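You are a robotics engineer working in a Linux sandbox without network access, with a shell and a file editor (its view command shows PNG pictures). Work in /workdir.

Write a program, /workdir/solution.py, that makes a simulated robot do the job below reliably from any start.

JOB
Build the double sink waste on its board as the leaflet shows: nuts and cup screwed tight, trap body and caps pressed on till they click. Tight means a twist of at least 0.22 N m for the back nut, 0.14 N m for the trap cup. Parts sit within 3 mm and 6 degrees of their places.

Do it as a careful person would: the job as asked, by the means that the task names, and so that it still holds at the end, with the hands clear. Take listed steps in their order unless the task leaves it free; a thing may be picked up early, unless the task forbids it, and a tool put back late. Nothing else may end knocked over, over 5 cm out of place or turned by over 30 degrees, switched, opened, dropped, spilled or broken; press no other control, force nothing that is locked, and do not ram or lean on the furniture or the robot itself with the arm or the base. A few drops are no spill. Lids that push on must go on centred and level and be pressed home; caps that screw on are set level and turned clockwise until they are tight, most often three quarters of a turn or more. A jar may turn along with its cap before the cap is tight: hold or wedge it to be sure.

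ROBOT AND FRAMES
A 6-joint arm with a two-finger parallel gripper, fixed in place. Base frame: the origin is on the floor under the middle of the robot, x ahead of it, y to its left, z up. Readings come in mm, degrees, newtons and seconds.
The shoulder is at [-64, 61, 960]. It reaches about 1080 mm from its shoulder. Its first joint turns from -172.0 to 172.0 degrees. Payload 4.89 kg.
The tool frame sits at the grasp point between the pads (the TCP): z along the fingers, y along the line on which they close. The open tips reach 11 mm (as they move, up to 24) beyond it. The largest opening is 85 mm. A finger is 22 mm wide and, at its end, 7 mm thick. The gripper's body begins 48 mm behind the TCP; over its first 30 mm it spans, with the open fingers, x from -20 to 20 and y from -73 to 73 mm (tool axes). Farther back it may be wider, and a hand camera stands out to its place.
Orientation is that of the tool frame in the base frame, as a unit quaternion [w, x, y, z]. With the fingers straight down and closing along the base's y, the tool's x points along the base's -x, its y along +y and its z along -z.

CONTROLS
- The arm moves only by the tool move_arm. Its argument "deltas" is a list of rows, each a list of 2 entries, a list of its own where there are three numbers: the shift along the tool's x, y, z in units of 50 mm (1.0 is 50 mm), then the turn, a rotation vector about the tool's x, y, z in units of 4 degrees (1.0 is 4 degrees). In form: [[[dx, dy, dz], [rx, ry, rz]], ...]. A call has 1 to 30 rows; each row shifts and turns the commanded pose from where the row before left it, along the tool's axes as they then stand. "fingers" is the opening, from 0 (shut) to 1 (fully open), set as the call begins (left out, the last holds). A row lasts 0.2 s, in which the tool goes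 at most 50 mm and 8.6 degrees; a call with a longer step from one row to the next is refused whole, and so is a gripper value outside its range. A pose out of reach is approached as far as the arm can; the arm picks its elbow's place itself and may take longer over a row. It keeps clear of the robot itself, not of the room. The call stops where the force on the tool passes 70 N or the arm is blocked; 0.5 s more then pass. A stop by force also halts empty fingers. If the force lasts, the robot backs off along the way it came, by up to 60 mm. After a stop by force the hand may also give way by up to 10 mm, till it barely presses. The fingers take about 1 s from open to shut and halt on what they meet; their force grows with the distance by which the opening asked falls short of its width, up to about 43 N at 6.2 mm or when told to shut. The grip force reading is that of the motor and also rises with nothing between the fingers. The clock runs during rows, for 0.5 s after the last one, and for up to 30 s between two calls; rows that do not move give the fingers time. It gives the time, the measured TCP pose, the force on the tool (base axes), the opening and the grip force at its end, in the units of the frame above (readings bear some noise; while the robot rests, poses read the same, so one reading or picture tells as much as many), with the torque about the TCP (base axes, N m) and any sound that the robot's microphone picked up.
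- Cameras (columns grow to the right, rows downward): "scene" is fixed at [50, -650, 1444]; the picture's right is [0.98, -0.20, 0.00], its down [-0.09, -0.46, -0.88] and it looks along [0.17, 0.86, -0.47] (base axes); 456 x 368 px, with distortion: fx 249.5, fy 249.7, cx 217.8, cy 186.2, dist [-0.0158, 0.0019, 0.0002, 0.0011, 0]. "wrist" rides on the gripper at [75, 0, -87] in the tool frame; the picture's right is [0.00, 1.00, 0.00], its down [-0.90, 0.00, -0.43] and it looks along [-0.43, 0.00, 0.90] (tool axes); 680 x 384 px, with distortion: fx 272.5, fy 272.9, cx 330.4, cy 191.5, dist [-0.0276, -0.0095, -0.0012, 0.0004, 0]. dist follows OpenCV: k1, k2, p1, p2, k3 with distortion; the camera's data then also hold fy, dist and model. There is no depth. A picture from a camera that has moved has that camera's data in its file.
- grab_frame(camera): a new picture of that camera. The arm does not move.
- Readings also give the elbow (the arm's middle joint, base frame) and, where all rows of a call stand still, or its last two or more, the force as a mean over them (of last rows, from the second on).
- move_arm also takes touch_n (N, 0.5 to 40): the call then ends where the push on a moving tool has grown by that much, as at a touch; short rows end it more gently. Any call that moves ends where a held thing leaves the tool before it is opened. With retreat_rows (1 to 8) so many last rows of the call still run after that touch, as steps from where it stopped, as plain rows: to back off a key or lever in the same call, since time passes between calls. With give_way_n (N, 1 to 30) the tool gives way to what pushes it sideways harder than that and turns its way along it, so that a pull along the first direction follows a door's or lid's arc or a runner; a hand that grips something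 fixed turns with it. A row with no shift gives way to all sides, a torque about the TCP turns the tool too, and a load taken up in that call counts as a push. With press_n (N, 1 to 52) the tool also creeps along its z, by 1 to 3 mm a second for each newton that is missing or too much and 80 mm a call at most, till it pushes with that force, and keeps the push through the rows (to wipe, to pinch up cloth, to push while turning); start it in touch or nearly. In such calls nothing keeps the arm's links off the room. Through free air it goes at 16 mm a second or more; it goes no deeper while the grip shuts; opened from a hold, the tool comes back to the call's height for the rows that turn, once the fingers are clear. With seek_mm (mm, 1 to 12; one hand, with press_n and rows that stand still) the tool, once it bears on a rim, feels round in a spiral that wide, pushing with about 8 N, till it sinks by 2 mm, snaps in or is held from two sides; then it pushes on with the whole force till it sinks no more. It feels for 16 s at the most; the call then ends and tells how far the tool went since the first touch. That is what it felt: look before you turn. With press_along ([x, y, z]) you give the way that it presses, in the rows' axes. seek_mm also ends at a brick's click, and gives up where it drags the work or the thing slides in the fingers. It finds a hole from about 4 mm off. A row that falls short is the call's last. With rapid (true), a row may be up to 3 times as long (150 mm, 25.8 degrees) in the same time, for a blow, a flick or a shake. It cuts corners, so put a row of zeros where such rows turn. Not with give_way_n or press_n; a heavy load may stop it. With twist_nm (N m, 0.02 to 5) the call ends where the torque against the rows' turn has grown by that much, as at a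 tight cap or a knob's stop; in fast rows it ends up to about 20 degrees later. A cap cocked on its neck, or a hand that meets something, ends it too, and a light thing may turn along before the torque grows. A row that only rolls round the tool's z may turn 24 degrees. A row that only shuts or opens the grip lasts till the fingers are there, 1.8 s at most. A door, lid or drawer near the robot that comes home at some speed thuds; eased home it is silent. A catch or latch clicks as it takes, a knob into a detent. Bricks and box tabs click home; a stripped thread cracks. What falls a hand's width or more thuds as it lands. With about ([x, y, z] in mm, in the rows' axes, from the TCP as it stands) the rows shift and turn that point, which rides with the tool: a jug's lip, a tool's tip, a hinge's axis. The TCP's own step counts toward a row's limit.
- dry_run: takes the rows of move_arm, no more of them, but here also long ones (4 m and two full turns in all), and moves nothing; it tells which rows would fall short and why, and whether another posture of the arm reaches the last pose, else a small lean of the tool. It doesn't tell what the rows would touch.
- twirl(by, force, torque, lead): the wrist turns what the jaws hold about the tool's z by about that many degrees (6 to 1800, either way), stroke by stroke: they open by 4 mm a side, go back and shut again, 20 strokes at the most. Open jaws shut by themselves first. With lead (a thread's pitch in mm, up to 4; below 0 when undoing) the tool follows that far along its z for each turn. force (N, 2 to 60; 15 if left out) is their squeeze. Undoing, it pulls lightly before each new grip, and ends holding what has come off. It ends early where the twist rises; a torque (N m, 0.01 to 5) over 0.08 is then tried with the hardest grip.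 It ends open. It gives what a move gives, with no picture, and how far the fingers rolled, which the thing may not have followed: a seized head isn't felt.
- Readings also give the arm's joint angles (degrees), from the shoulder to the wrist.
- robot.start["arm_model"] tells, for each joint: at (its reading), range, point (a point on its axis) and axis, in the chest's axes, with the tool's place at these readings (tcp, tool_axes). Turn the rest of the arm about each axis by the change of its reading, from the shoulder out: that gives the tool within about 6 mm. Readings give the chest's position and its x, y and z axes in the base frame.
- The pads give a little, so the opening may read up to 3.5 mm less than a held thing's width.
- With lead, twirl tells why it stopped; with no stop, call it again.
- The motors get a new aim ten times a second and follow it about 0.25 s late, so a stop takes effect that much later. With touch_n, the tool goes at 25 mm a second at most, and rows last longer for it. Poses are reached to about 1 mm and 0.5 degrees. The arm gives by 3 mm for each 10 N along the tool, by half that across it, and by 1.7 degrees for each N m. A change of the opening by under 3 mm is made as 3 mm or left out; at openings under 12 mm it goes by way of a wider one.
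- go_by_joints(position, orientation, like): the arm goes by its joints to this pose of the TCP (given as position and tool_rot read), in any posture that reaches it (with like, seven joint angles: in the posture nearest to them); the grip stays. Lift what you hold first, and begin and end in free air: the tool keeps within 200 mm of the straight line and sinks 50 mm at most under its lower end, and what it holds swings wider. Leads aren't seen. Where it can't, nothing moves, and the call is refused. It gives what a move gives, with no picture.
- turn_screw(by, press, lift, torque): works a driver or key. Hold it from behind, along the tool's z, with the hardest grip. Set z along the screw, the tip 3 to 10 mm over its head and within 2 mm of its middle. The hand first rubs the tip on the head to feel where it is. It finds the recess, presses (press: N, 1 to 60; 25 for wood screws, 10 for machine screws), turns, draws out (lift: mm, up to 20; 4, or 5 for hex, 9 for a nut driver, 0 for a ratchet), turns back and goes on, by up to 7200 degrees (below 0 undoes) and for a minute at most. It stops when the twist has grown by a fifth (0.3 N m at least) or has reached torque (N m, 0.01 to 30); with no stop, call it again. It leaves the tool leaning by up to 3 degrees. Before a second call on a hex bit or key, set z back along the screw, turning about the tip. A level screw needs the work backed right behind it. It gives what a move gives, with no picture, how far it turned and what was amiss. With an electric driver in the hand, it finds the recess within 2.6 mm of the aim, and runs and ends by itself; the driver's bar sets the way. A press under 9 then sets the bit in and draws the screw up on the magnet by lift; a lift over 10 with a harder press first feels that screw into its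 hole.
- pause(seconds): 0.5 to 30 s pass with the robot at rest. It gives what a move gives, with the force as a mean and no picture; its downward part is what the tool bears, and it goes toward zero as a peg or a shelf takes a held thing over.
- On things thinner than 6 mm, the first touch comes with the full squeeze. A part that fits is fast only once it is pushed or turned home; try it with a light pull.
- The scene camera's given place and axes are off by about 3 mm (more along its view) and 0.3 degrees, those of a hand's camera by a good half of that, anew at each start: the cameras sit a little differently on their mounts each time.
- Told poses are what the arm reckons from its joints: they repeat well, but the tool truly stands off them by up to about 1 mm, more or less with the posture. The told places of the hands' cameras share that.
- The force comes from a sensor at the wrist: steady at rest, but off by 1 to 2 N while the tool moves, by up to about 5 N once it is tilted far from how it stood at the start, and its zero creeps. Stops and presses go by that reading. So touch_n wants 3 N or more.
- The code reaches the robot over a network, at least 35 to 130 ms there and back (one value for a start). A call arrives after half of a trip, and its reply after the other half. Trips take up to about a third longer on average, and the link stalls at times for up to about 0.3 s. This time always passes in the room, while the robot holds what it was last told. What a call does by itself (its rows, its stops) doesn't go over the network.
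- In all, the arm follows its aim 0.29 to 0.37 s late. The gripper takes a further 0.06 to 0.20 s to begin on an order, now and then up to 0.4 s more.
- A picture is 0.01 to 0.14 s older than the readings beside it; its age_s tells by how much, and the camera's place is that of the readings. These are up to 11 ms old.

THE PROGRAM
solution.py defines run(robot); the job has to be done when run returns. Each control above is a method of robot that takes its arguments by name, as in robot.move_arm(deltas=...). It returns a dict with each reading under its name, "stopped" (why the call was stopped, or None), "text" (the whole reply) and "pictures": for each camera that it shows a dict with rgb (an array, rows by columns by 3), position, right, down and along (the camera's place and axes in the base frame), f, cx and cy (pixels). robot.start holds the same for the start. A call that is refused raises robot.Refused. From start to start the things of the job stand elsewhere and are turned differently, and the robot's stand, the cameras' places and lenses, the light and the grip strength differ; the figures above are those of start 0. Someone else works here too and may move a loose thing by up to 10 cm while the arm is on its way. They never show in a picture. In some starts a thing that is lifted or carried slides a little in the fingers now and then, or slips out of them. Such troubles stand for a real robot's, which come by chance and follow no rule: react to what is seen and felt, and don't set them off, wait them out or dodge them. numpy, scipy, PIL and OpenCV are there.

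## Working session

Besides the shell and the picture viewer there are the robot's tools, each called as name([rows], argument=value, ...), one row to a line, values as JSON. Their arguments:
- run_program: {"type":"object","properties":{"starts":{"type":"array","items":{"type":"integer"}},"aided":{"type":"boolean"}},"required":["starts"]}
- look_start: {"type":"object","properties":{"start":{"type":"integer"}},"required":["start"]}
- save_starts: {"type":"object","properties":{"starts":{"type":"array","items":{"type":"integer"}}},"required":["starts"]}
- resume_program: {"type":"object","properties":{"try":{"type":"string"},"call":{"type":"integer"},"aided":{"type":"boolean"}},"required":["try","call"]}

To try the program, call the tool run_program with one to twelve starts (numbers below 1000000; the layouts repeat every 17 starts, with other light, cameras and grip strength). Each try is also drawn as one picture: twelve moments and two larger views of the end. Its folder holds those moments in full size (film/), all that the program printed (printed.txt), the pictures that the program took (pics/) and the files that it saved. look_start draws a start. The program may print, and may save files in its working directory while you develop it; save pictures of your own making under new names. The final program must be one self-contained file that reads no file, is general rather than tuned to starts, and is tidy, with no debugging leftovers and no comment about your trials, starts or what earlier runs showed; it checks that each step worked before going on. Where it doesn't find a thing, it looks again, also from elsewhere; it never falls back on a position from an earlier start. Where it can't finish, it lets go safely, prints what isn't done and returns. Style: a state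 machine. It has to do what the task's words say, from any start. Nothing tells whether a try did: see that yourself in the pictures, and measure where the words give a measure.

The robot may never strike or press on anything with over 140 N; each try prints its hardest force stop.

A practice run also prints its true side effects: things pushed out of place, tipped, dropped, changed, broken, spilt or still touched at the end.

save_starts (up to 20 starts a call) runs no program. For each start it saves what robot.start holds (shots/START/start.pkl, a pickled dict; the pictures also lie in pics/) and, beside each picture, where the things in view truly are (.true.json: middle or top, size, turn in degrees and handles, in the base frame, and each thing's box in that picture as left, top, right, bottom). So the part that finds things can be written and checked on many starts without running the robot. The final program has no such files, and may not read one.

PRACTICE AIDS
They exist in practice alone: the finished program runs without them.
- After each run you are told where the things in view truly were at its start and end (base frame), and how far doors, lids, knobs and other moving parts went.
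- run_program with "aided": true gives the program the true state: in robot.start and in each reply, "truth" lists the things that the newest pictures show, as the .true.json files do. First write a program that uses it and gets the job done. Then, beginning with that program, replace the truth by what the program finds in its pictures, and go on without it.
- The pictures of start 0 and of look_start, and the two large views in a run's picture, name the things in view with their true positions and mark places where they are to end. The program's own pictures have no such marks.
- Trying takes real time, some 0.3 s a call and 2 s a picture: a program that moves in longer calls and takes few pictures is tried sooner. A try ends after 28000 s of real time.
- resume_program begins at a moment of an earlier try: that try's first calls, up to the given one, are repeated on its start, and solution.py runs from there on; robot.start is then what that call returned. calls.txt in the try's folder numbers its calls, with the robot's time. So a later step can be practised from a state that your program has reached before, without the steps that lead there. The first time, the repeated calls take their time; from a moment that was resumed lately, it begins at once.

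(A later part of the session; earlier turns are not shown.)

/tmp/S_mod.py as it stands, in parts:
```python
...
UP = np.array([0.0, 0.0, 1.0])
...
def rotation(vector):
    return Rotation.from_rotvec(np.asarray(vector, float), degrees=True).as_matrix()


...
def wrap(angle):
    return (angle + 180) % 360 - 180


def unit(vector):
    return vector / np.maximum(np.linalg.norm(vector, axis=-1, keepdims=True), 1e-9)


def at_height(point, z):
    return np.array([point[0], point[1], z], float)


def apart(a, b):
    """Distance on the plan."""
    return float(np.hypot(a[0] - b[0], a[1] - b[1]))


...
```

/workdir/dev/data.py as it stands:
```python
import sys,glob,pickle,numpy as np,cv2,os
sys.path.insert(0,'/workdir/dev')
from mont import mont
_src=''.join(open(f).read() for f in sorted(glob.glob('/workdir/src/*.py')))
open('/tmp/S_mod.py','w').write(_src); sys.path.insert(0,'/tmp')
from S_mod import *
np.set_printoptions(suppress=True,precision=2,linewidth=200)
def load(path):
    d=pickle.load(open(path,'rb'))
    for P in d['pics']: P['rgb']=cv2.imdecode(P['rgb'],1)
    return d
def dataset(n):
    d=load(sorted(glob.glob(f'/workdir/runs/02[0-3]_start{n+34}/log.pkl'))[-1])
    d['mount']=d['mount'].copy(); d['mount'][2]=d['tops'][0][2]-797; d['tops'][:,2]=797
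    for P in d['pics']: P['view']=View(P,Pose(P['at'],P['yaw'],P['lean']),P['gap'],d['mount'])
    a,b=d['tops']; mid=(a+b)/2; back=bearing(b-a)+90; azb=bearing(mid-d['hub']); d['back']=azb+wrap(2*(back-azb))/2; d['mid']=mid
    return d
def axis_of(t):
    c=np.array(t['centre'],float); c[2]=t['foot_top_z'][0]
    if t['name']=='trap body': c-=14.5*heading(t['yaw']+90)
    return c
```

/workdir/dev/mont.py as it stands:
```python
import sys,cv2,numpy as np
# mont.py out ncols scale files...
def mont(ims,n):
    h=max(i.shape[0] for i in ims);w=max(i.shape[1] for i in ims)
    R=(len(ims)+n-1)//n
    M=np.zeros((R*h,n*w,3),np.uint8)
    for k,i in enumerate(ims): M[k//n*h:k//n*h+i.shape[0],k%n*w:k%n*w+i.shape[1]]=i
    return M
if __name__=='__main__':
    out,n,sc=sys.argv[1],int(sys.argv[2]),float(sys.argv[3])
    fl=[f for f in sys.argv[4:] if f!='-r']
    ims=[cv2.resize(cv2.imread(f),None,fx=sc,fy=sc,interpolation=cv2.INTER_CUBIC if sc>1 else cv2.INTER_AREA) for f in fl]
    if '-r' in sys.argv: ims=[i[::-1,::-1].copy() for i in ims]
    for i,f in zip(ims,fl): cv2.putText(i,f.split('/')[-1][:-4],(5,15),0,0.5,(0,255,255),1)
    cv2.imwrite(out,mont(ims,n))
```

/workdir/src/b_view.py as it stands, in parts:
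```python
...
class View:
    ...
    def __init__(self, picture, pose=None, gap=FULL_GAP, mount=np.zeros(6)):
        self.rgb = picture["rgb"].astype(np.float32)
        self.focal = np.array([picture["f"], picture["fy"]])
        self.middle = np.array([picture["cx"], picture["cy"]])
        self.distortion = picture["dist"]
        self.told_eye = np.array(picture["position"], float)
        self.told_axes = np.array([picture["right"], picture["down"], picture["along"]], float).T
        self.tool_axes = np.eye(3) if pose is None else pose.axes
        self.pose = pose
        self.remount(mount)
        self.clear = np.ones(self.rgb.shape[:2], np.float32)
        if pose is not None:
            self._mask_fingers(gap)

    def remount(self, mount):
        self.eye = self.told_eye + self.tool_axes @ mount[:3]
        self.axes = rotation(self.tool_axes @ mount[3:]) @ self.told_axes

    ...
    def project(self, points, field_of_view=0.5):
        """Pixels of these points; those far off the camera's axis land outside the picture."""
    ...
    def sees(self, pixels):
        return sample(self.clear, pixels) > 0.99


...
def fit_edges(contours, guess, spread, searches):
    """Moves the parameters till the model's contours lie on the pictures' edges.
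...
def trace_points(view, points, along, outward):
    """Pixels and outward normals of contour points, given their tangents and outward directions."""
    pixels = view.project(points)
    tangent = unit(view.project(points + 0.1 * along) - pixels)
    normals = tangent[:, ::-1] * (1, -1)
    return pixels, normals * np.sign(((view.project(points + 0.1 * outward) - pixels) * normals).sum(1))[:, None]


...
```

View /workdir/pics/m.png

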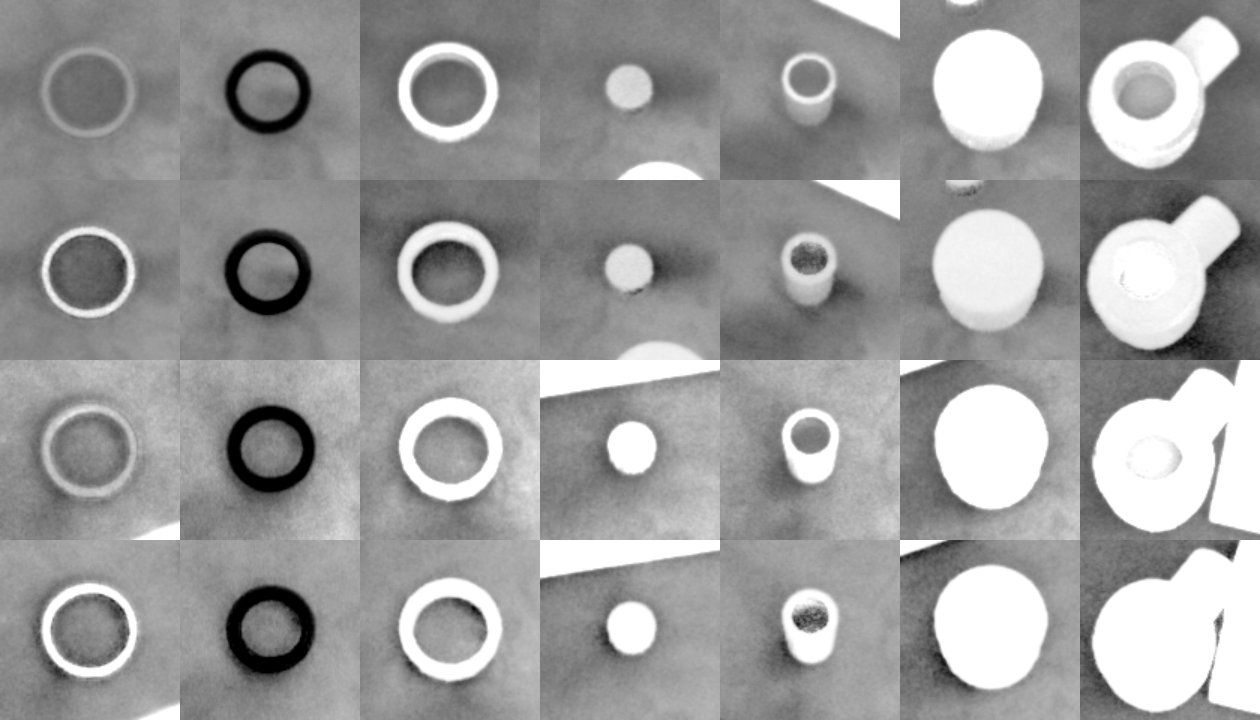

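```bash
cd /workdir && cat > src/c_parts.py <<'E'

# ---------------------------------------------------------------- the parts

@dataclass(frozen=True)
class Rod:
    """A cylinder in a part's frame, whose origin is under the part's axis. Rough ones give no outline."""
    start: tuple
    end: tuple
    radius: float
    bore: float = 0.0
    rough: bool = False


def post(radius, low, high, x=0.0, **options):
    return Rod((x, 0, low), (x, 0, high), radius, **options)


@dataclass(frozen=True)
class Kind:
    """A kind of part. It is gripped where it is width across, with the fingertips at grip_level."""
    name: str
    count: int
    colour: str
    rods: tuple
    height: float
    radius: float
    width: float
    grip_level: float
    period: float = 0.0


GASKET = Kind("gasket", 2, "black", (post(29, 0, 8, bore=23.3),), 8, 29, 7.5, 2.0)
NUT = Kind("back nut", 2, "white", (post(28.2, 0, 15, bore=22.5),), 15, 28.5, 57.5, 4.0)
SEAL = Kind("seal ring", 2, "blue", (post(25.5, 0, 8, bore=19.8),), 8, 25.5, 51, 2.0)
CAP = Kind("blanking cap", 2, "grey", (post(12.8, 17.5, 18), post(12, 0, 17.5, rough=True)), 18, 13.5, 27, 4.0)
TUBE = Kind("dip tube", 1, "white", (post(14, 0, 46),), 46, 14, 28, 32.0)
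CUP = Kind("trap cup", 1, "white", (post(29, 0, 49),), 49, 29, 58.3, 25.0)
BODY = Kind("trap body", 1, "white",
            (post(26.5, 0, 23), post(29, 23, 56), post(25, 56, 68), Rod((20, 0, 44), (58, 0, 44), 14)),
            68, 29, 49.5, 59.0, 360)
PIPE = Kind("twin pipe", 1, "white",
            (Rod((-88, 0, 47), (88, 0, 47), 19.5), post(25, 50, 73), post(19.5, 73, 92),
             post(25, 0, 21, -110), post(25, 0, 21, 110), post(10, 60, 86, -68), post(10, 60, 86, 68),
             post(21, 21, 62, -108, rough=True), post(21, 21, 62, 108, rough=True),
             post(19, 30, 66, -92, rough=True), post(19, 30, 66, 92, rough=True)),
            92, 25, 39, 75.0, 180)
KINDS = (PIPE, BODY, CUP, NUT, TUBE, CAP, GASKET, SEAL)


@dataclass(eq=False)
class Part:
    kind: Kind
    foot: np.ndarray
    yaw: float = 0.0

    def to_base(self, points):
        return self.foot + np.asarray(points, float) @ rotation(self.yaw * UP).T

    def from_base(self, points):
        return (points - self.foot) @ rotation(self.yaw * UP)

    def pillars(self):
        """Upright cylinders (x, y, top, radius) that cover the part."""
        pillars = []
        for rod in self.kind.rods:
            start, end = self.to_base([rod.start, rod.end])
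            if rod.start[2] != rod.end[2]:
                pillars.append((*end, rod.radius))
            else:
                count = 2 + int(apart(start, end) / 15)
                pillars += [(*(point + rod.radius * UP), rod.radius) for point in np.linspace(start, end, count)]
        return np.array(pillars)


def pierces(rod, eye, points):
    """Which sight lines from the eye through these points pass through the rod."""
    start, span = np.array(rod.start), np.subtract(rod.end, rod.start)
    axis, rays = unit(span), points - eye
    slant = rays @ axis + 1e-9
    ends = np.sort([(start - eye) @ axis / slant, (start + span - eye) @ axis / slant], axis=0)
    offset, across = np.cross(eye - start, axis), np.cross(rays, axis)
    nearest = np.clip(-(across @ offset) / ((across ** 2).sum(1) + 1e-9), *ends)
    return np.linalg.norm(offset + nearest[:, None] * across, axis=1) < rod.radius - 0.05


def outline(rods, eye, spacing=4.0):
    """Points of the rods' outline as seen from the eye, with their tangents and outward directions."""
    pieces = []
    for rod in rods:
        if rod.rough:
            continue
        start, end = np.array(rod.start, float), np.array(rod.end, float)
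        axis = unit(end - start)
        first = unit(np.cross(axis, np.cross(eye - start, axis)))
        second = np.cross(axis, first)
        distance = (eye - start) @ first
        rows = []
        for radius, way in ((rod.radius, 1), (rod.bore, -1)):
            angles = np.linspace(0, 2 * np.pi, int(2 * np.pi * radius / spacing), endpoint=False)[:, None]
            radial = np.cos(angles) * first + np.sin(angles) * second
            wall_seen = way * (distance * np.cos(angles[:, 0]) - radius) > 0
            for centre, face in ((start, -axis), (end, axis)):
                edge = radial[wall_seen != ((eye - centre) @ face > 0)]
                rows.append(np.stack([centre + radius * edge, np.cross(axis, edge), way * edge], 1))
        if distance > rod.radius:
            line = np.linspace(start, end, int(np.linalg.norm(end - start) / spacing) + 2)[1:-1]
            for angle in np.arccos(rod.radius / distance) * np.array([-1, 1]):
                radial = np.cos(angle) * first + np.sin(angle) * second
                rows.append(np.stack(np.broadcast_arrays(line + rod.radius * radial, axis, radial), 1))
        rows = np.concatenate(rows)
        for other in rods:
            if other is not rod and not (other.rough and len(rods) == 2):
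                rows = rows[~pierces(other, eye, rows[:, 0])]
        pieces.append(rows)
    return np.concatenate(pieces)


class Palette:
    """Turns pictures into images in which parts of one colour stand out from the table, whatever the light."""
    CONTRAST = {"white": 0.07, "grey": 0.1, "blue": 0.15, "black": 0.12}

    def __init__(self, views):
        colours = np.vstack([view.rgb[view.clear > 0] for view in views])
        self.table = np.median(colours[colours[:, 2] > 1.1 * colours[:, 0]], 0).astype(np.float32)

    def image(self, view, colour):
        if colour not in view.images:
            red, green, blue = np.moveaxis(view.rgb / self.table, 2, 0)
            view.images[colour] = {"white": (red - blue) / (red + blue + 0.3), "grey": red - blue,
                                   "blue": blue - red, "black": -(green + blue) / 2}[colour]
        return view.images[colour]


def fit_part(guess, views, palette, others=(), searches=(8, 5, 3, 2), spread=(15, 15, 0.01, 15)):
    """Fits a part's place to its outline. Returns the part and the share of the outline that was found."""
    kind = guess.kind

    def contours(values):
        part, listed = Part(kind, values[:3], values[3]), []
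        for view in views:
            rows = outline(kind.rods, part.from_base(view.eye))
            for other in others:
                if apart(other.foot, part.foot) < 300:
                    eye, points = other.from_base(view.eye), other.from_base(part.to_base(rows[:, 0]))
                    rows = rows[~np.any([pierces(rod, eye, points) for rod in other.kind.rods], 0)]

            def trace(values, view=view, rows=rows):
                turned = rows @ rotation(values[3] * UP).T
                return trace_points(view, turned[:, 0] + values[:3], turned[:, 1], turned[:, 2])
            if len(rows) and view.sees(trace(values)[0]).sum() > 5:
                listed.append((view, palette.image(view, kind.colour), palette.CONTRAST[kind.colour], trace))
        return listed

    spread = (*spread[:3], spread[3] if kind.period else 0.01)
    values, shares = fit_edges(contours, [*guess.foot, guess.yaw], spread, searches)
    hit, seen = np.sum(shares + [(0, 0)], 0)
    return Part(kind, values[:3], values[3]), hit / max(seen, 12)

E
sed -i 's/        self.pose = pose\n        self.remount/XX/' src/b_view.py && python3 - <<'E'
p='/workdir/src/b_view.py'; s=open(p).read()
s=s.replace("        self.pose = pose\n        self.remount(mount)","        self.pose = pose\n        self.images = {}\n        self.remount(mount)")
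open(p,'w').write(s)
E
cat >> dev/data.py <<'E'
BY={k.name:k for k in KINDS}
def true_part(t): return Part(BY[t['name']],axis_of(t),t['yaw']+(90 if t['name']=='trap body' else 0))
def overlay(v,part,size=(120,120),z=3,gain=1.2):
    rows=outline(part.kind.rods,part.from_base(v.eye),2.5); px=v.project(part.to_base(rows[:,0])); c=np.round((px.min(0)+px.max(0))/2)
    im=cv2.getRectSubPix(v.rgb,size,tuple(c))[...,::-1]; im=cv2.resize(im,None,fx=z,fy=z,interpolation=cv2.INTER_CUBIC); im=(im*gain).clip(0,255).astype(np.uint8)
    for p in px:
        q=(p-c+(np.array(size)-1)/2+.5)*z-.5; cv2.circle(im,tuple(np.round(q*16).astype(int)),14,(0,0,255),-1,cv2.LINE_AA,4)
    return im[::-1,::-1].copy()
E
cat > /tmp/f1.py <<'E'
import sys; sys.path.insert(0,'/workdir/dev')
from data import *
R={}; ims=[]; ims2=[]
for n in range(17):
    d=dataset(n); pal=Palette([P['view'] for P in d['pics'] if P['tag']=='survey'])
    parts=[true_part(t) for t in d['things'] if t['name']!='leaflet']
    for P in d['pics']:
        if not P['tag'].startswith('close'): continue
        t=min([p for p in parts if p.kind.name==P['tag'][6:]],key=lambda p:apart(p.foot,P['at']))
        g=Part(t.kind,t.foot+[2,-2,0],t.yaw+3)
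        f,q=fit_part(g,[P['view']],pal,[p for p in parts if p is not t])
        e=(f.foot-t.foot)@P['view'].tool_axes
        R.setdefault(t.kind.name,[]).append([e[0],e[1],wrap(f.yaw-t.yaw) if t.kind.period else 0,q])
        if t.kind is PIPE and n in(2,6): ims.append(overlay(P['view'],f,(440,150),3))
        if t.kind is BODY and n in(1,5,8): ims2.append(overlay(P['view'],f,(146,146),3))
for k,r in R.items():
    r=np.array(r); print('%-13s'%k,'mean',r.mean(0),'sd',r.std(0),'max',abs(r).max(0),'minq %.2f'%r[:,3].min())
cv2.imwrite('/workdir/pics/m.png',mont(ims+[mont(ims2,3)],1))
E
python3 /tmp/f1.py
```

```text
trap cup      mean [1.16 0.09 0.   0.94] sd [0.77 0.42 0.   0.03] max [2.75 1.11 0.   0.97] minq 0.90
back nut      mean [-0.6  -0.11  0.    0.42] sd [1.11 0.6  0.   0.06] max [2.6  1.18 0.   0.56] minq 0.27
blanking cap  mean [-0.12 -0.2   0.    0.75] sd [0.83 0.87 0.   0.13] max [1.86 1.72 0.   1.  ] minq 0.50
dip tube      mean [-0.55 -0.31  0.    0.86] sd [0.66 0.66 0.   0.12] max [1.71 1.8  0.   1.  ] minq 0.58
seal ring     mean [-0.6  -0.16  0.    0.96] sd [0.68 0.58 0.   0.04] max [1.71 1.6  0.   1.  ] minq 0.87
twin pipe     mean [ 1.02 -0.47  0.09  0.55] sd [0.7  0.84 0.35 0.06] max [1.83 2.29 0.59 0.63] minq 0.41
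gasket        mean [-0.22  0.16  0.    0.91] sd [0.81 0.53 0.   0.09] max [2.   1.28 0.   1.  ] minq 0.67
trap body     mean [-0.35 -0.1   1.42  0.71] sd [1.2  0.92 2.18 0.11] max [2.8  1.93 6.42 0.85] minq 0.55
```

View /workdir/pics/m.png

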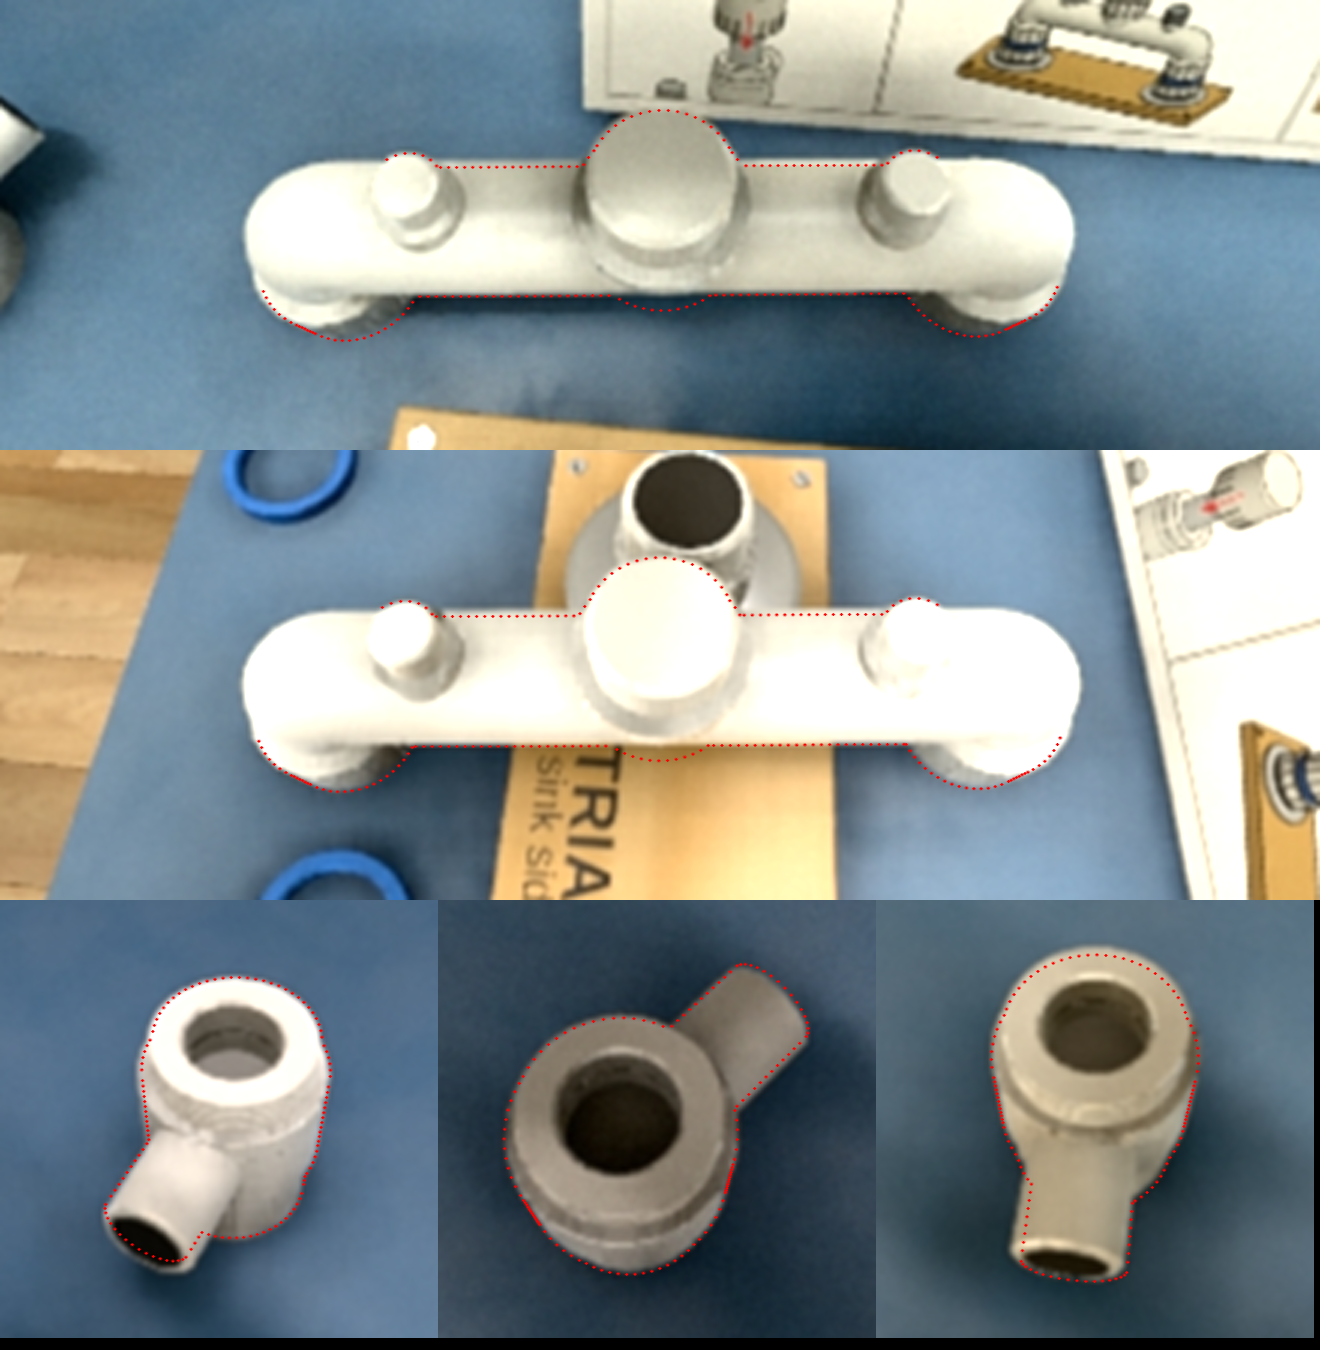

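```bash
cd /workdir && python3 - <<'E'
p='/workdir/src/c_parts.py'; s=open(p).read()
a=s.index('@dataclass(frozen=True)\nclass Rod:'); b=s.index('def post(')
s=s[:a]+'''@dataclass(frozen=True)
class Rod:
    """A cylinder in a part's frame, whose origin is under the part's axis. With no length it is a ball."""
    start: tuple
    end: tuple
    radius: float
    bore: float = 0.0

    def pierced(self, eye, points):
        """Which sight lines from the eye through these points pass through the rod."""
        start, span, rays = np.array(self.start), np.subtract(self.end, self.start), points - eye
        if not span.any():
            return np.linalg.norm(np.cross(start - eye, unit(rays)), axis=1) < self.radius - 0.05
        axis = unit(span)
        ends = np.sort(np.outer([(start - eye) @ axis, (start + span - eye) @ axis], 1 / (rays @ axis + 1e-9)), 0)
        offset, across = np.cross(eye - start, axis), np.cross(rays, axis)
        nearest = np.clip(-(across @ offset) / ((across ** 2).sum(1) + 1e-9), *ends)
        return np.linalg.norm(offset + nearest[:, None] * across, axis=1) < self.radius - 0.05

    def outline(self, eye, spacing):
        """Rows of point, tangent and outward direction along the outline that the eye sees."""
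        start, end = np.array(self.start, float), np.array(self.end, float)
        ball = self.start == self.end
        axis = unit(eye - start if ball else end - start)
        second = unit(np.cross(axis, (1, 0, 0) if ball else eye - start))
        first = np.cross(second, axis)
        distance, rows = (eye - start) @ first, []
        for radius, way in ((self.radius, 1), (self.bore, -1)):
            angles = np.linspace(0, 2 * np.pi, int(2 * np.pi * radius / spacing), endpoint=False)[:, None]
            radial = np.cos(angles) * first + np.sin(angles) * second
            if ball:
                sine = radius / np.linalg.norm(eye - start)
                rim = start + radius * (sine * axis + np.sqrt(max(0, 1 - sine ** 2)) * radial)
                return np.stack([rim, np.cross(axis, radial), radial], 1)
            wall_seen = way * (distance * np.cos(angles[:, 0]) - radius) > 0
            for centre, face in ((start, -axis), (end, axis)):
                edge = radial[wall_seen != ((eye - centre) @ face > 0)]
                rows.append(np.stack([centre + radius * edge, np.cross(axis, edge), way * edge], 1))
        if distance > self.radius:
            line = np.linspace(start, end, int(np.linalg.norm(end - start) / spacing) + 2)[1:-1]
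            for angle in np.arccos(self.radius / distance) * np.array([-1, 1]):
                radial = np.cos(angle) * first + np.sin(angle) * second
                rows.append(np.stack(np.broadcast_arrays(line + self.radius * radial, axis, radial), 1))
        return np.concatenate(rows)


'''+s[b:]
a=s.index('def pierces('); b=s.index('class Palette')
s=s[:a]+'''def outline(rods, eye, spacing=4.0):
    """The outline of several rods together."""
    pieces = []
    for rod in rods:
        rows = rod.outline(eye, spacing)
        for other in rods:
            if other is not rod:
                rows = rows[~other.pierced(eye, rows[:, 0])]
        pieces.append(rows)
    return np.concatenate(pieces)


'''+s[b:]
s=s.replace("pierces(rod, eye, points) for rod","rod.pierced(eye, points) for rod")
s=s.replace("(post(12.8, 17.5, 18), post(12, 0, 17.5, rough=True))","(post(12.8, 17.5, 18),)")
s=s.replace('''             post(21, 21, 62, -108, rough=True), post(21, 21, 62, 108, rough=True),
             post(19, 30, 66, -92, rough=True), post(19, 30, 66, 92, rough=True)),''','''             post(20, 21, 47, -110), post(20, 21, 47, 110), post(20, 47, 47, -110), post(20, 47, 47, 110)),''')
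s=s.replace("Rod((-88, 0, 47), (88, 0, 47), 19.5), post(25, 50, 73)","Rod((-110, 0, 47), (110, 0, 47), 20), post(22, 62, 73)")
s=s.replace('''                return trace_points(view, turned[:, 0] + values[:3], turned[:, 1], turned[:, 2])
''','''                pixels, normals = trace_points(view, turned[:, 0] + values[:3], turned[:, 1], turned[:, 2])
                return pixels + values[4] * normals, normals
''')
s=s.replace("spread = (*spread[:3], spread[3] if kind.period else 0.01)","spread = (*spread[:3], spread[3] if kind.period else 0.01, 0.25)")
s=s.replace("[*guess.foot, guess.yaw], spread","[*guess.foot, guess.yaw, 0.0], spread")
open(p,'w').write(s)
E
cat > /tmp/dims.py <<'E'
import sys; sys.path.insert(0,'/workdir/dev')
from data import *
from dataclasses import replace
M={
'gasket':([29,23.3,8],lambda p:(post(p[0],0,p[2],bore=p[1]),)),
'seal ring':([25.5,19.8,8],lambda p:(post(p[0],0,p[2],bore=p[1]),)),
'back nut':([28.2,22.5,15,0],lambda p:(post(p[0],p[3],p[2],bore=p[1]),)),
'blanking cap':([12.8,18,16],lambda p:(post(p[0],p[2],p[1]),)),
'dip tube':([14,46,0],lambda p:(post(p[0],p[2],p[1]),)),
'trap cup':([29,49,0,28.5],lambda p:(post(p[3],25,p[1]),post(p[0],p[2],25))),
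'trap body':([26.5,0,23,29,56,25,68,44,58,14],lambda p:(post(p[0],p[1],p[2]),post(p[3],p[2],p[4]),post(p[5],p[4],p[6]),Rod((20,0,p[7]),(p[8],0,p[7]),p[9]))),
'twin pipe':([47,20,19.5,92,25,0,21,10,86,20,110],lambda p:(Rod((-p[10],0,p[0]),(p[10],0,p[0]),p[1]),post(p[2],60,p[3]))+tuple(r for s in(-1,1) for r in(post(p[4],p[5],p[6],s*110),post(p[7],60,p[8],s*68),post(p[1],p[6],p[0],s*p[10]),post(p[9],p[0],p[0],s*p[10])))),
}
R={}
for n in range(0,17):
    d=dataset(n); pal=Palette([P['view'] for P in d['pics'] if P['tag']=='survey'])
    parts=[true_part(t) for t in d['things'] if t['name']!='leaflet']
    for t in parts:
        if t.kind.name not in sys.argv[1:] and len(sys.argv)>1: continue
        p0,mk=M[t.kind.name]
        V=sorted([P['view'] for P in d['pics'] if P['view'].sees(P['view'].project(t.to_base([[0,0,0],[0,0,t.kind.height]]))).all()],key=lambda v:np.linalg.norm(v.eye-t.foot)); V=V[:5]+V[5:11:2]
        def contours(val):
            out=[]
            for v in V:
                def trace(x,v=v,base=val.copy(),memo={}):
                    part=Part(t.kind,at_height(x,720),x[2]); rows=outline(mk(x[4:]),part.from_base(v.eye)); tr=rows@rotation(x[2]*UP).T
                    px,nm=trace_points(v,tr[:,0]+part.foot,tr[:,1],tr[:,2]); px=px+x[3]*nm
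                    if 'px' not in memo: memo['px']=px; memo['nm']=nm; return px,nm
                    j=np.linalg.norm(memo['px'][:,None]-px[None],axis=2).argmin(1); dd=((px[j]-memo['px'])*nm[j]).sum(1).clip(-.15,.15)
                    return memo['px']+dd[:,None]*memo['nm'],memo['nm']
                out.append((v,pal.image(v,t.kind.colour),pal.CONTRAST[t.kind.colour],trace))
            return out
        val,sh=fit_edges(contours,[*t.foot[:2],t.yaw,0]+p0,[2,2,2 if t.kind.period else .01,1]+[1.5]*len(p0),(3,2,2))
        h,s=np.sum(sh,0); R.setdefault(t.kind.name,[]).append([*val[3:],h/s])
for k,r in R.items(): r=np.array(r); print(k,'\n med',np.median(r,0),'\n sd ',r.std(0))
E
(python3 /tmp/dims.py 'twin pipe' gasket > /tmp/d1.txt 2>&1 &  python3 /tmp/dims.py 'seal ring' 'back nut' 'blanking cap' 'dip tube' 'trap cup' 'trap body' > /tmp/d2.txt 2>&1; wait); cat /tmp/d1.txt /tmp/d2.txt
```

```text
Traceback (most recent call last):
  File "/tmp/dims.py", line 2, in <module>
    from data import *
  File "/workdir/dev/data.py", line 22, in <module>
    BY={k.name:k for k in KINDS}
                          ^^^^^
NameError: name 'KINDS' is not defined
seal ring 
 med [-0.24 26.02 20.01  9.42  0.86] 
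 sd  [0.35 0.32 0.35 0.47 0.04]
dip tube 
 med [-0.27 14.5  47.91  3.14  0.77] 
 sd  [0.47 0.4  0.53 1.05 0.09]
back nut 
 med [ 0.49 29.57 23.27 16.17  3.55  0.95] 
 sd  [0.25 0.15 0.17 0.33 0.45 0.03]
blanking cap 
 med [ 0.08 13.48 18.57 18.31  0.99] 
 sd  [0.15 0.15 0.29 0.34 0.03]
trap body 
 med [ 0.69 25.97  2.51 24.26 28.91 57.49 25.3  69.66 42.64 57.27 15.05  0.99] 
 sd  [0.26 0.22 0.36 0.37 0.19 0.47 0.28 0.46 0.36 0.24 0.22 0.05]
trap cup 
 med [ 0.5  29.25 46.89  2.89 28.88  0.99] 
 sd  [0.24 0.2  0.41 0.4  0.18 0.04]
```

```bash
cd /workdir && python3 - <<'E'
p='/workdir/dev/data.py'; s=open(p).read()
s=s.replace("""open('/tmp/S_mod.py','w').write(_src); sys.path.insert(0,'/tmp')
""","""open(f'/tmp/S_mod{os.getpid()}.py','w').write(_src); os.replace(f'/tmp/S_mod{os.getpid()}.py','/tmp/S_mod.py'); sys.path.insert(0,'/tmp'); sys.dont_write_bytecode=True; cv2.setNumThreads(1)
""").replace("[0][2]-797; d['tops'][:,2]=797","[0][2]-795.5; d['tops'][:,2]=795.5")
open(p,'w').write(s)
E
grep -n "mount'\]\[2\]" dev/data.py; export OMP_NUM_THREADS=1 OPENBLAS_NUM_THREADS=1
(python3 /tmp/dims.py 'twin pipe' gasket > /tmp/d1.txt 2>&1 &  python3 /tmp/dims.py 'seal ring' 'back nut' 'blanking cap' 'dip tube' 'trap cup' 'trap body' > /tmp/d2.txt 2>&1; wait); cat /tmp/d1.txt /tmp/d2.txt
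```

```text
14:    d['mount']=d['mount'].copy(); d['mount'][2]=d['tops'][0][2]-795.5; d['tops'][:,2]=795.5
twin pipe 
 med [  0.76  45.69  20.31  19.17  91.3   25.5    1.89  23.     8.92  84.66  18.15 107.27   0.71] 
 sd  [0.23 0.33 0.17 0.31 0.36 0.16 0.47 0.35 0.24 0.26 0.24 0.21 0.05]
gasket 
 med [-0.54 30.17 23.34  7.55  0.99] 
 sd  [0.24 0.22 0.23 0.36 0.02]
seal ring 
 med [-0.15 25.98 20.1   7.89  0.93] 
 sd  [0.31 0.27 0.28 0.44 0.03]
dip tube 
 med [-0.24 14.48 46.48  2.35  0.78] 
 sd  [0.4  0.34 0.37 0.71 0.09]
back nut 
 med [ 0.58 29.52 23.3  14.7   2.11  0.95] 
 sd  [0.28 0.17 0.18 0.32 0.47 0.03]
blanking cap 
 med [ 0.09 13.48 17.19 16.95  0.99] 
 sd  [0.19 0.16 0.32 0.35 0.03]
trap body 
 med [ 0.7  26.02  1.26 24.2  28.89 56.59 25.15 68.33 41.4  57.25 15.03  0.99] 
 sd  [0.25 0.22 0.4  0.28 0.22 0.44 0.22 0.39 0.79 0.29 0.41 0.06]
trap cup 
 med [ 0.43 29.24 45.57  1.57 28.86  0.98] 
 sd  [0.26 0.23 0.38 0.36 0.2  0.04]
```

```bash
cd /workdir && python3 - <<'E'
p='/tmp/dims.py'; s=open(p).read()
a=s.index("'twin pipe':("); b=s.index("}\nR={}")
s=s[:a]+"""'twin pipe':([46,20.2,19.2,91.3,25.5,2,23,9,85,20,68],lambda p:(Rod((-110+p[9],0,p[0]),(110-p[9],0,p[0]),p[1]),post(p[2],60,p[3]))+tuple(r for s in(-1,1) for r in(post(p[4],p[5],p[6],s*110),post(p[7],60,p[8],s*p[10]))+tuple(post(p[1],*[p[0]-p[9]*(1-np.cos(a))]*2,s*(110-p[9]*(1-np.sin(a)))) for a in np.radians([0,20,40,60,80])))),
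"""+s[b:]
s=s.replace("range(0,17)","range(int(os.environ.get('K',0)),17,2)")
open(p,'w').write(s)
E
export OMP_NUM_THREADS=1 OPENBLAS_NUM_THREADS=1
(K=0 python3 /tmp/dims.py 'twin pipe' > /tmp/d1.txt 2>&1 &  K=1 python3 /tmp/dims.py 'twin pipe' > /tmp/d2.txt 2>&1; wait); cat /tmp/d1.txt /tmp/d2.txt
```

```text
twin pipe 
 med [ 1.01 46.   20.31 19.13 91.14 25.29  2.1  23.44  8.87 84.46 15.22 68.    0.68] 
 sd  [0.2  0.32 0.16 0.3  0.52 0.24 0.49 0.33 0.23 0.37 1.01 0.12 0.07]
twin pipe 
 med [ 0.9  46.18 20.32 19.23 90.92 25.31  2.26 23.25  8.96 84.51 14.9  68.15  0.73] 
 sd  [0.19 0.34 0.16 0.3  0.18 0.1  0.51 0.35 0.3  0.16 1.09 0.12 0.03]
```

```bash
cd /workdir && python3 - <<'E'
p='/workdir/src/c_parts.py'; s=open(p).read()
a=s.index('GASKET = Kind('); b=s.index('KINDS =')
s=s[:a]+'''def pipe_half(side):
    elbow = [post(20.3, z, z, side * x) for x, z in ((95, 46), (102.5, 44), (108, 38.5), (110, 31))]
    return (post(25.3, 2, 23.3, side * 110), post(8.9, 60, 84.5, side * 68), *elbow)


GASKET = Kind("gasket", 2, "black", (post(29.8, 0, 7.7, bore=23.5),), 8, 29, 7.5, 2.0)
NUT = Kind("back nut", 2, "white", (post(29.5, 2, 14.7, bore=23.3),), 15, 29, 57.5, 4.0)
SEAL = Kind("seal ring", 2, "blue", (post(26, 0, 7.9, bore=20.1),), 8, 26, 51, 2.0)
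CAP = Kind("blanking cap", 2, "grey", (post(13.5, 16.9, 17.2),), 18, 13.5, 27, 4.0)
TUBE = Kind("dip tube", 1, "white", (post(14.3, 2, 46.3),), 46, 14, 28, 32.0)
CUP = Kind("trap cup", 1, "white", (post(29.1, 1.5, 45.5),), 49, 29, 58.3, 25.0)
BODY = Kind("trap body", 1, "white",
            (post(26, 1.3, 24), post(28.9, 24, 56.5), post(25.1, 56.5, 68.3), Rod((20, 0, 41.5), (57.3, 0, 41.5), 15)),
            68, 29, 49.5, 59.0, 360)
PIPE = Kind("twin pipe", 1, "white",
            (Rod((-95, 0, 46), (95, 0, 46), 20.3), post(19.2, 60, 91), *pipe_half(-1), *pipe_half(1)),
            92, 25, 39, 75.0, 180)
'''+s[b:]
open(p,'w').write(s)
E
sed -i 's/if t.kind is BODY and n in(1,5,8)/if t.kind is TUBE and n in(1,5,8) and 0/; s/mont(ims+\[mont(ims2,3)\],1)/mont(ims,1)/; s/n in(2,6)/n in(3,8)/; s/(440,150),3)/(440,150),3,1)/' /tmp/f1.py; python3 /tmp/f1.py
```

```text
trap cup      mean [0.58 0.06 0.   0.99] sd [0.74 0.43 0.   0.02] max [2.05 1.09 0.   1.  ] minq 0.91
back nut      mean [-0.18 -0.    0.    0.99] sd [0.71 0.59 0.   0.02] max [1.62 1.2  0.   1.  ] minq 0.91
blanking cap  mean [ 0.3  -0.13  0.    0.97] sd [0.6  0.5  0.   0.04] max [1.29 1.01 0.   1.  ] minq 0.86
dip tube      mean [ 0.26 -0.1   0.    0.92] sd [0.6  0.47 0.   0.08] max [1.62 0.89 0.   1.  ] minq 0.70
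seal ring     mean [-0.28 -0.16  0.    1.  ] sd [0.72 0.5  0.   0.01] max [1.44 1.29 0.   1.  ] minq 0.96
twin pipe     mean [ 0.04 -0.11  0.01  0.92] sd [0.64 0.57 0.3  0.08] max [1.81 1.3  0.5  0.98] minq 0.64
gasket        mean [-0.14  0.02  0.    1.  ] sd [0.7  0.47 0.   0.01] max [1.3  1.03 0.   1.  ] minq 0.96
trap body     mean [ 0.66  0.08 -0.11  0.99] sd [0.99 0.69 0.23 0.03] max [2.65 1.63 0.6  1.  ] minq 0.89
```

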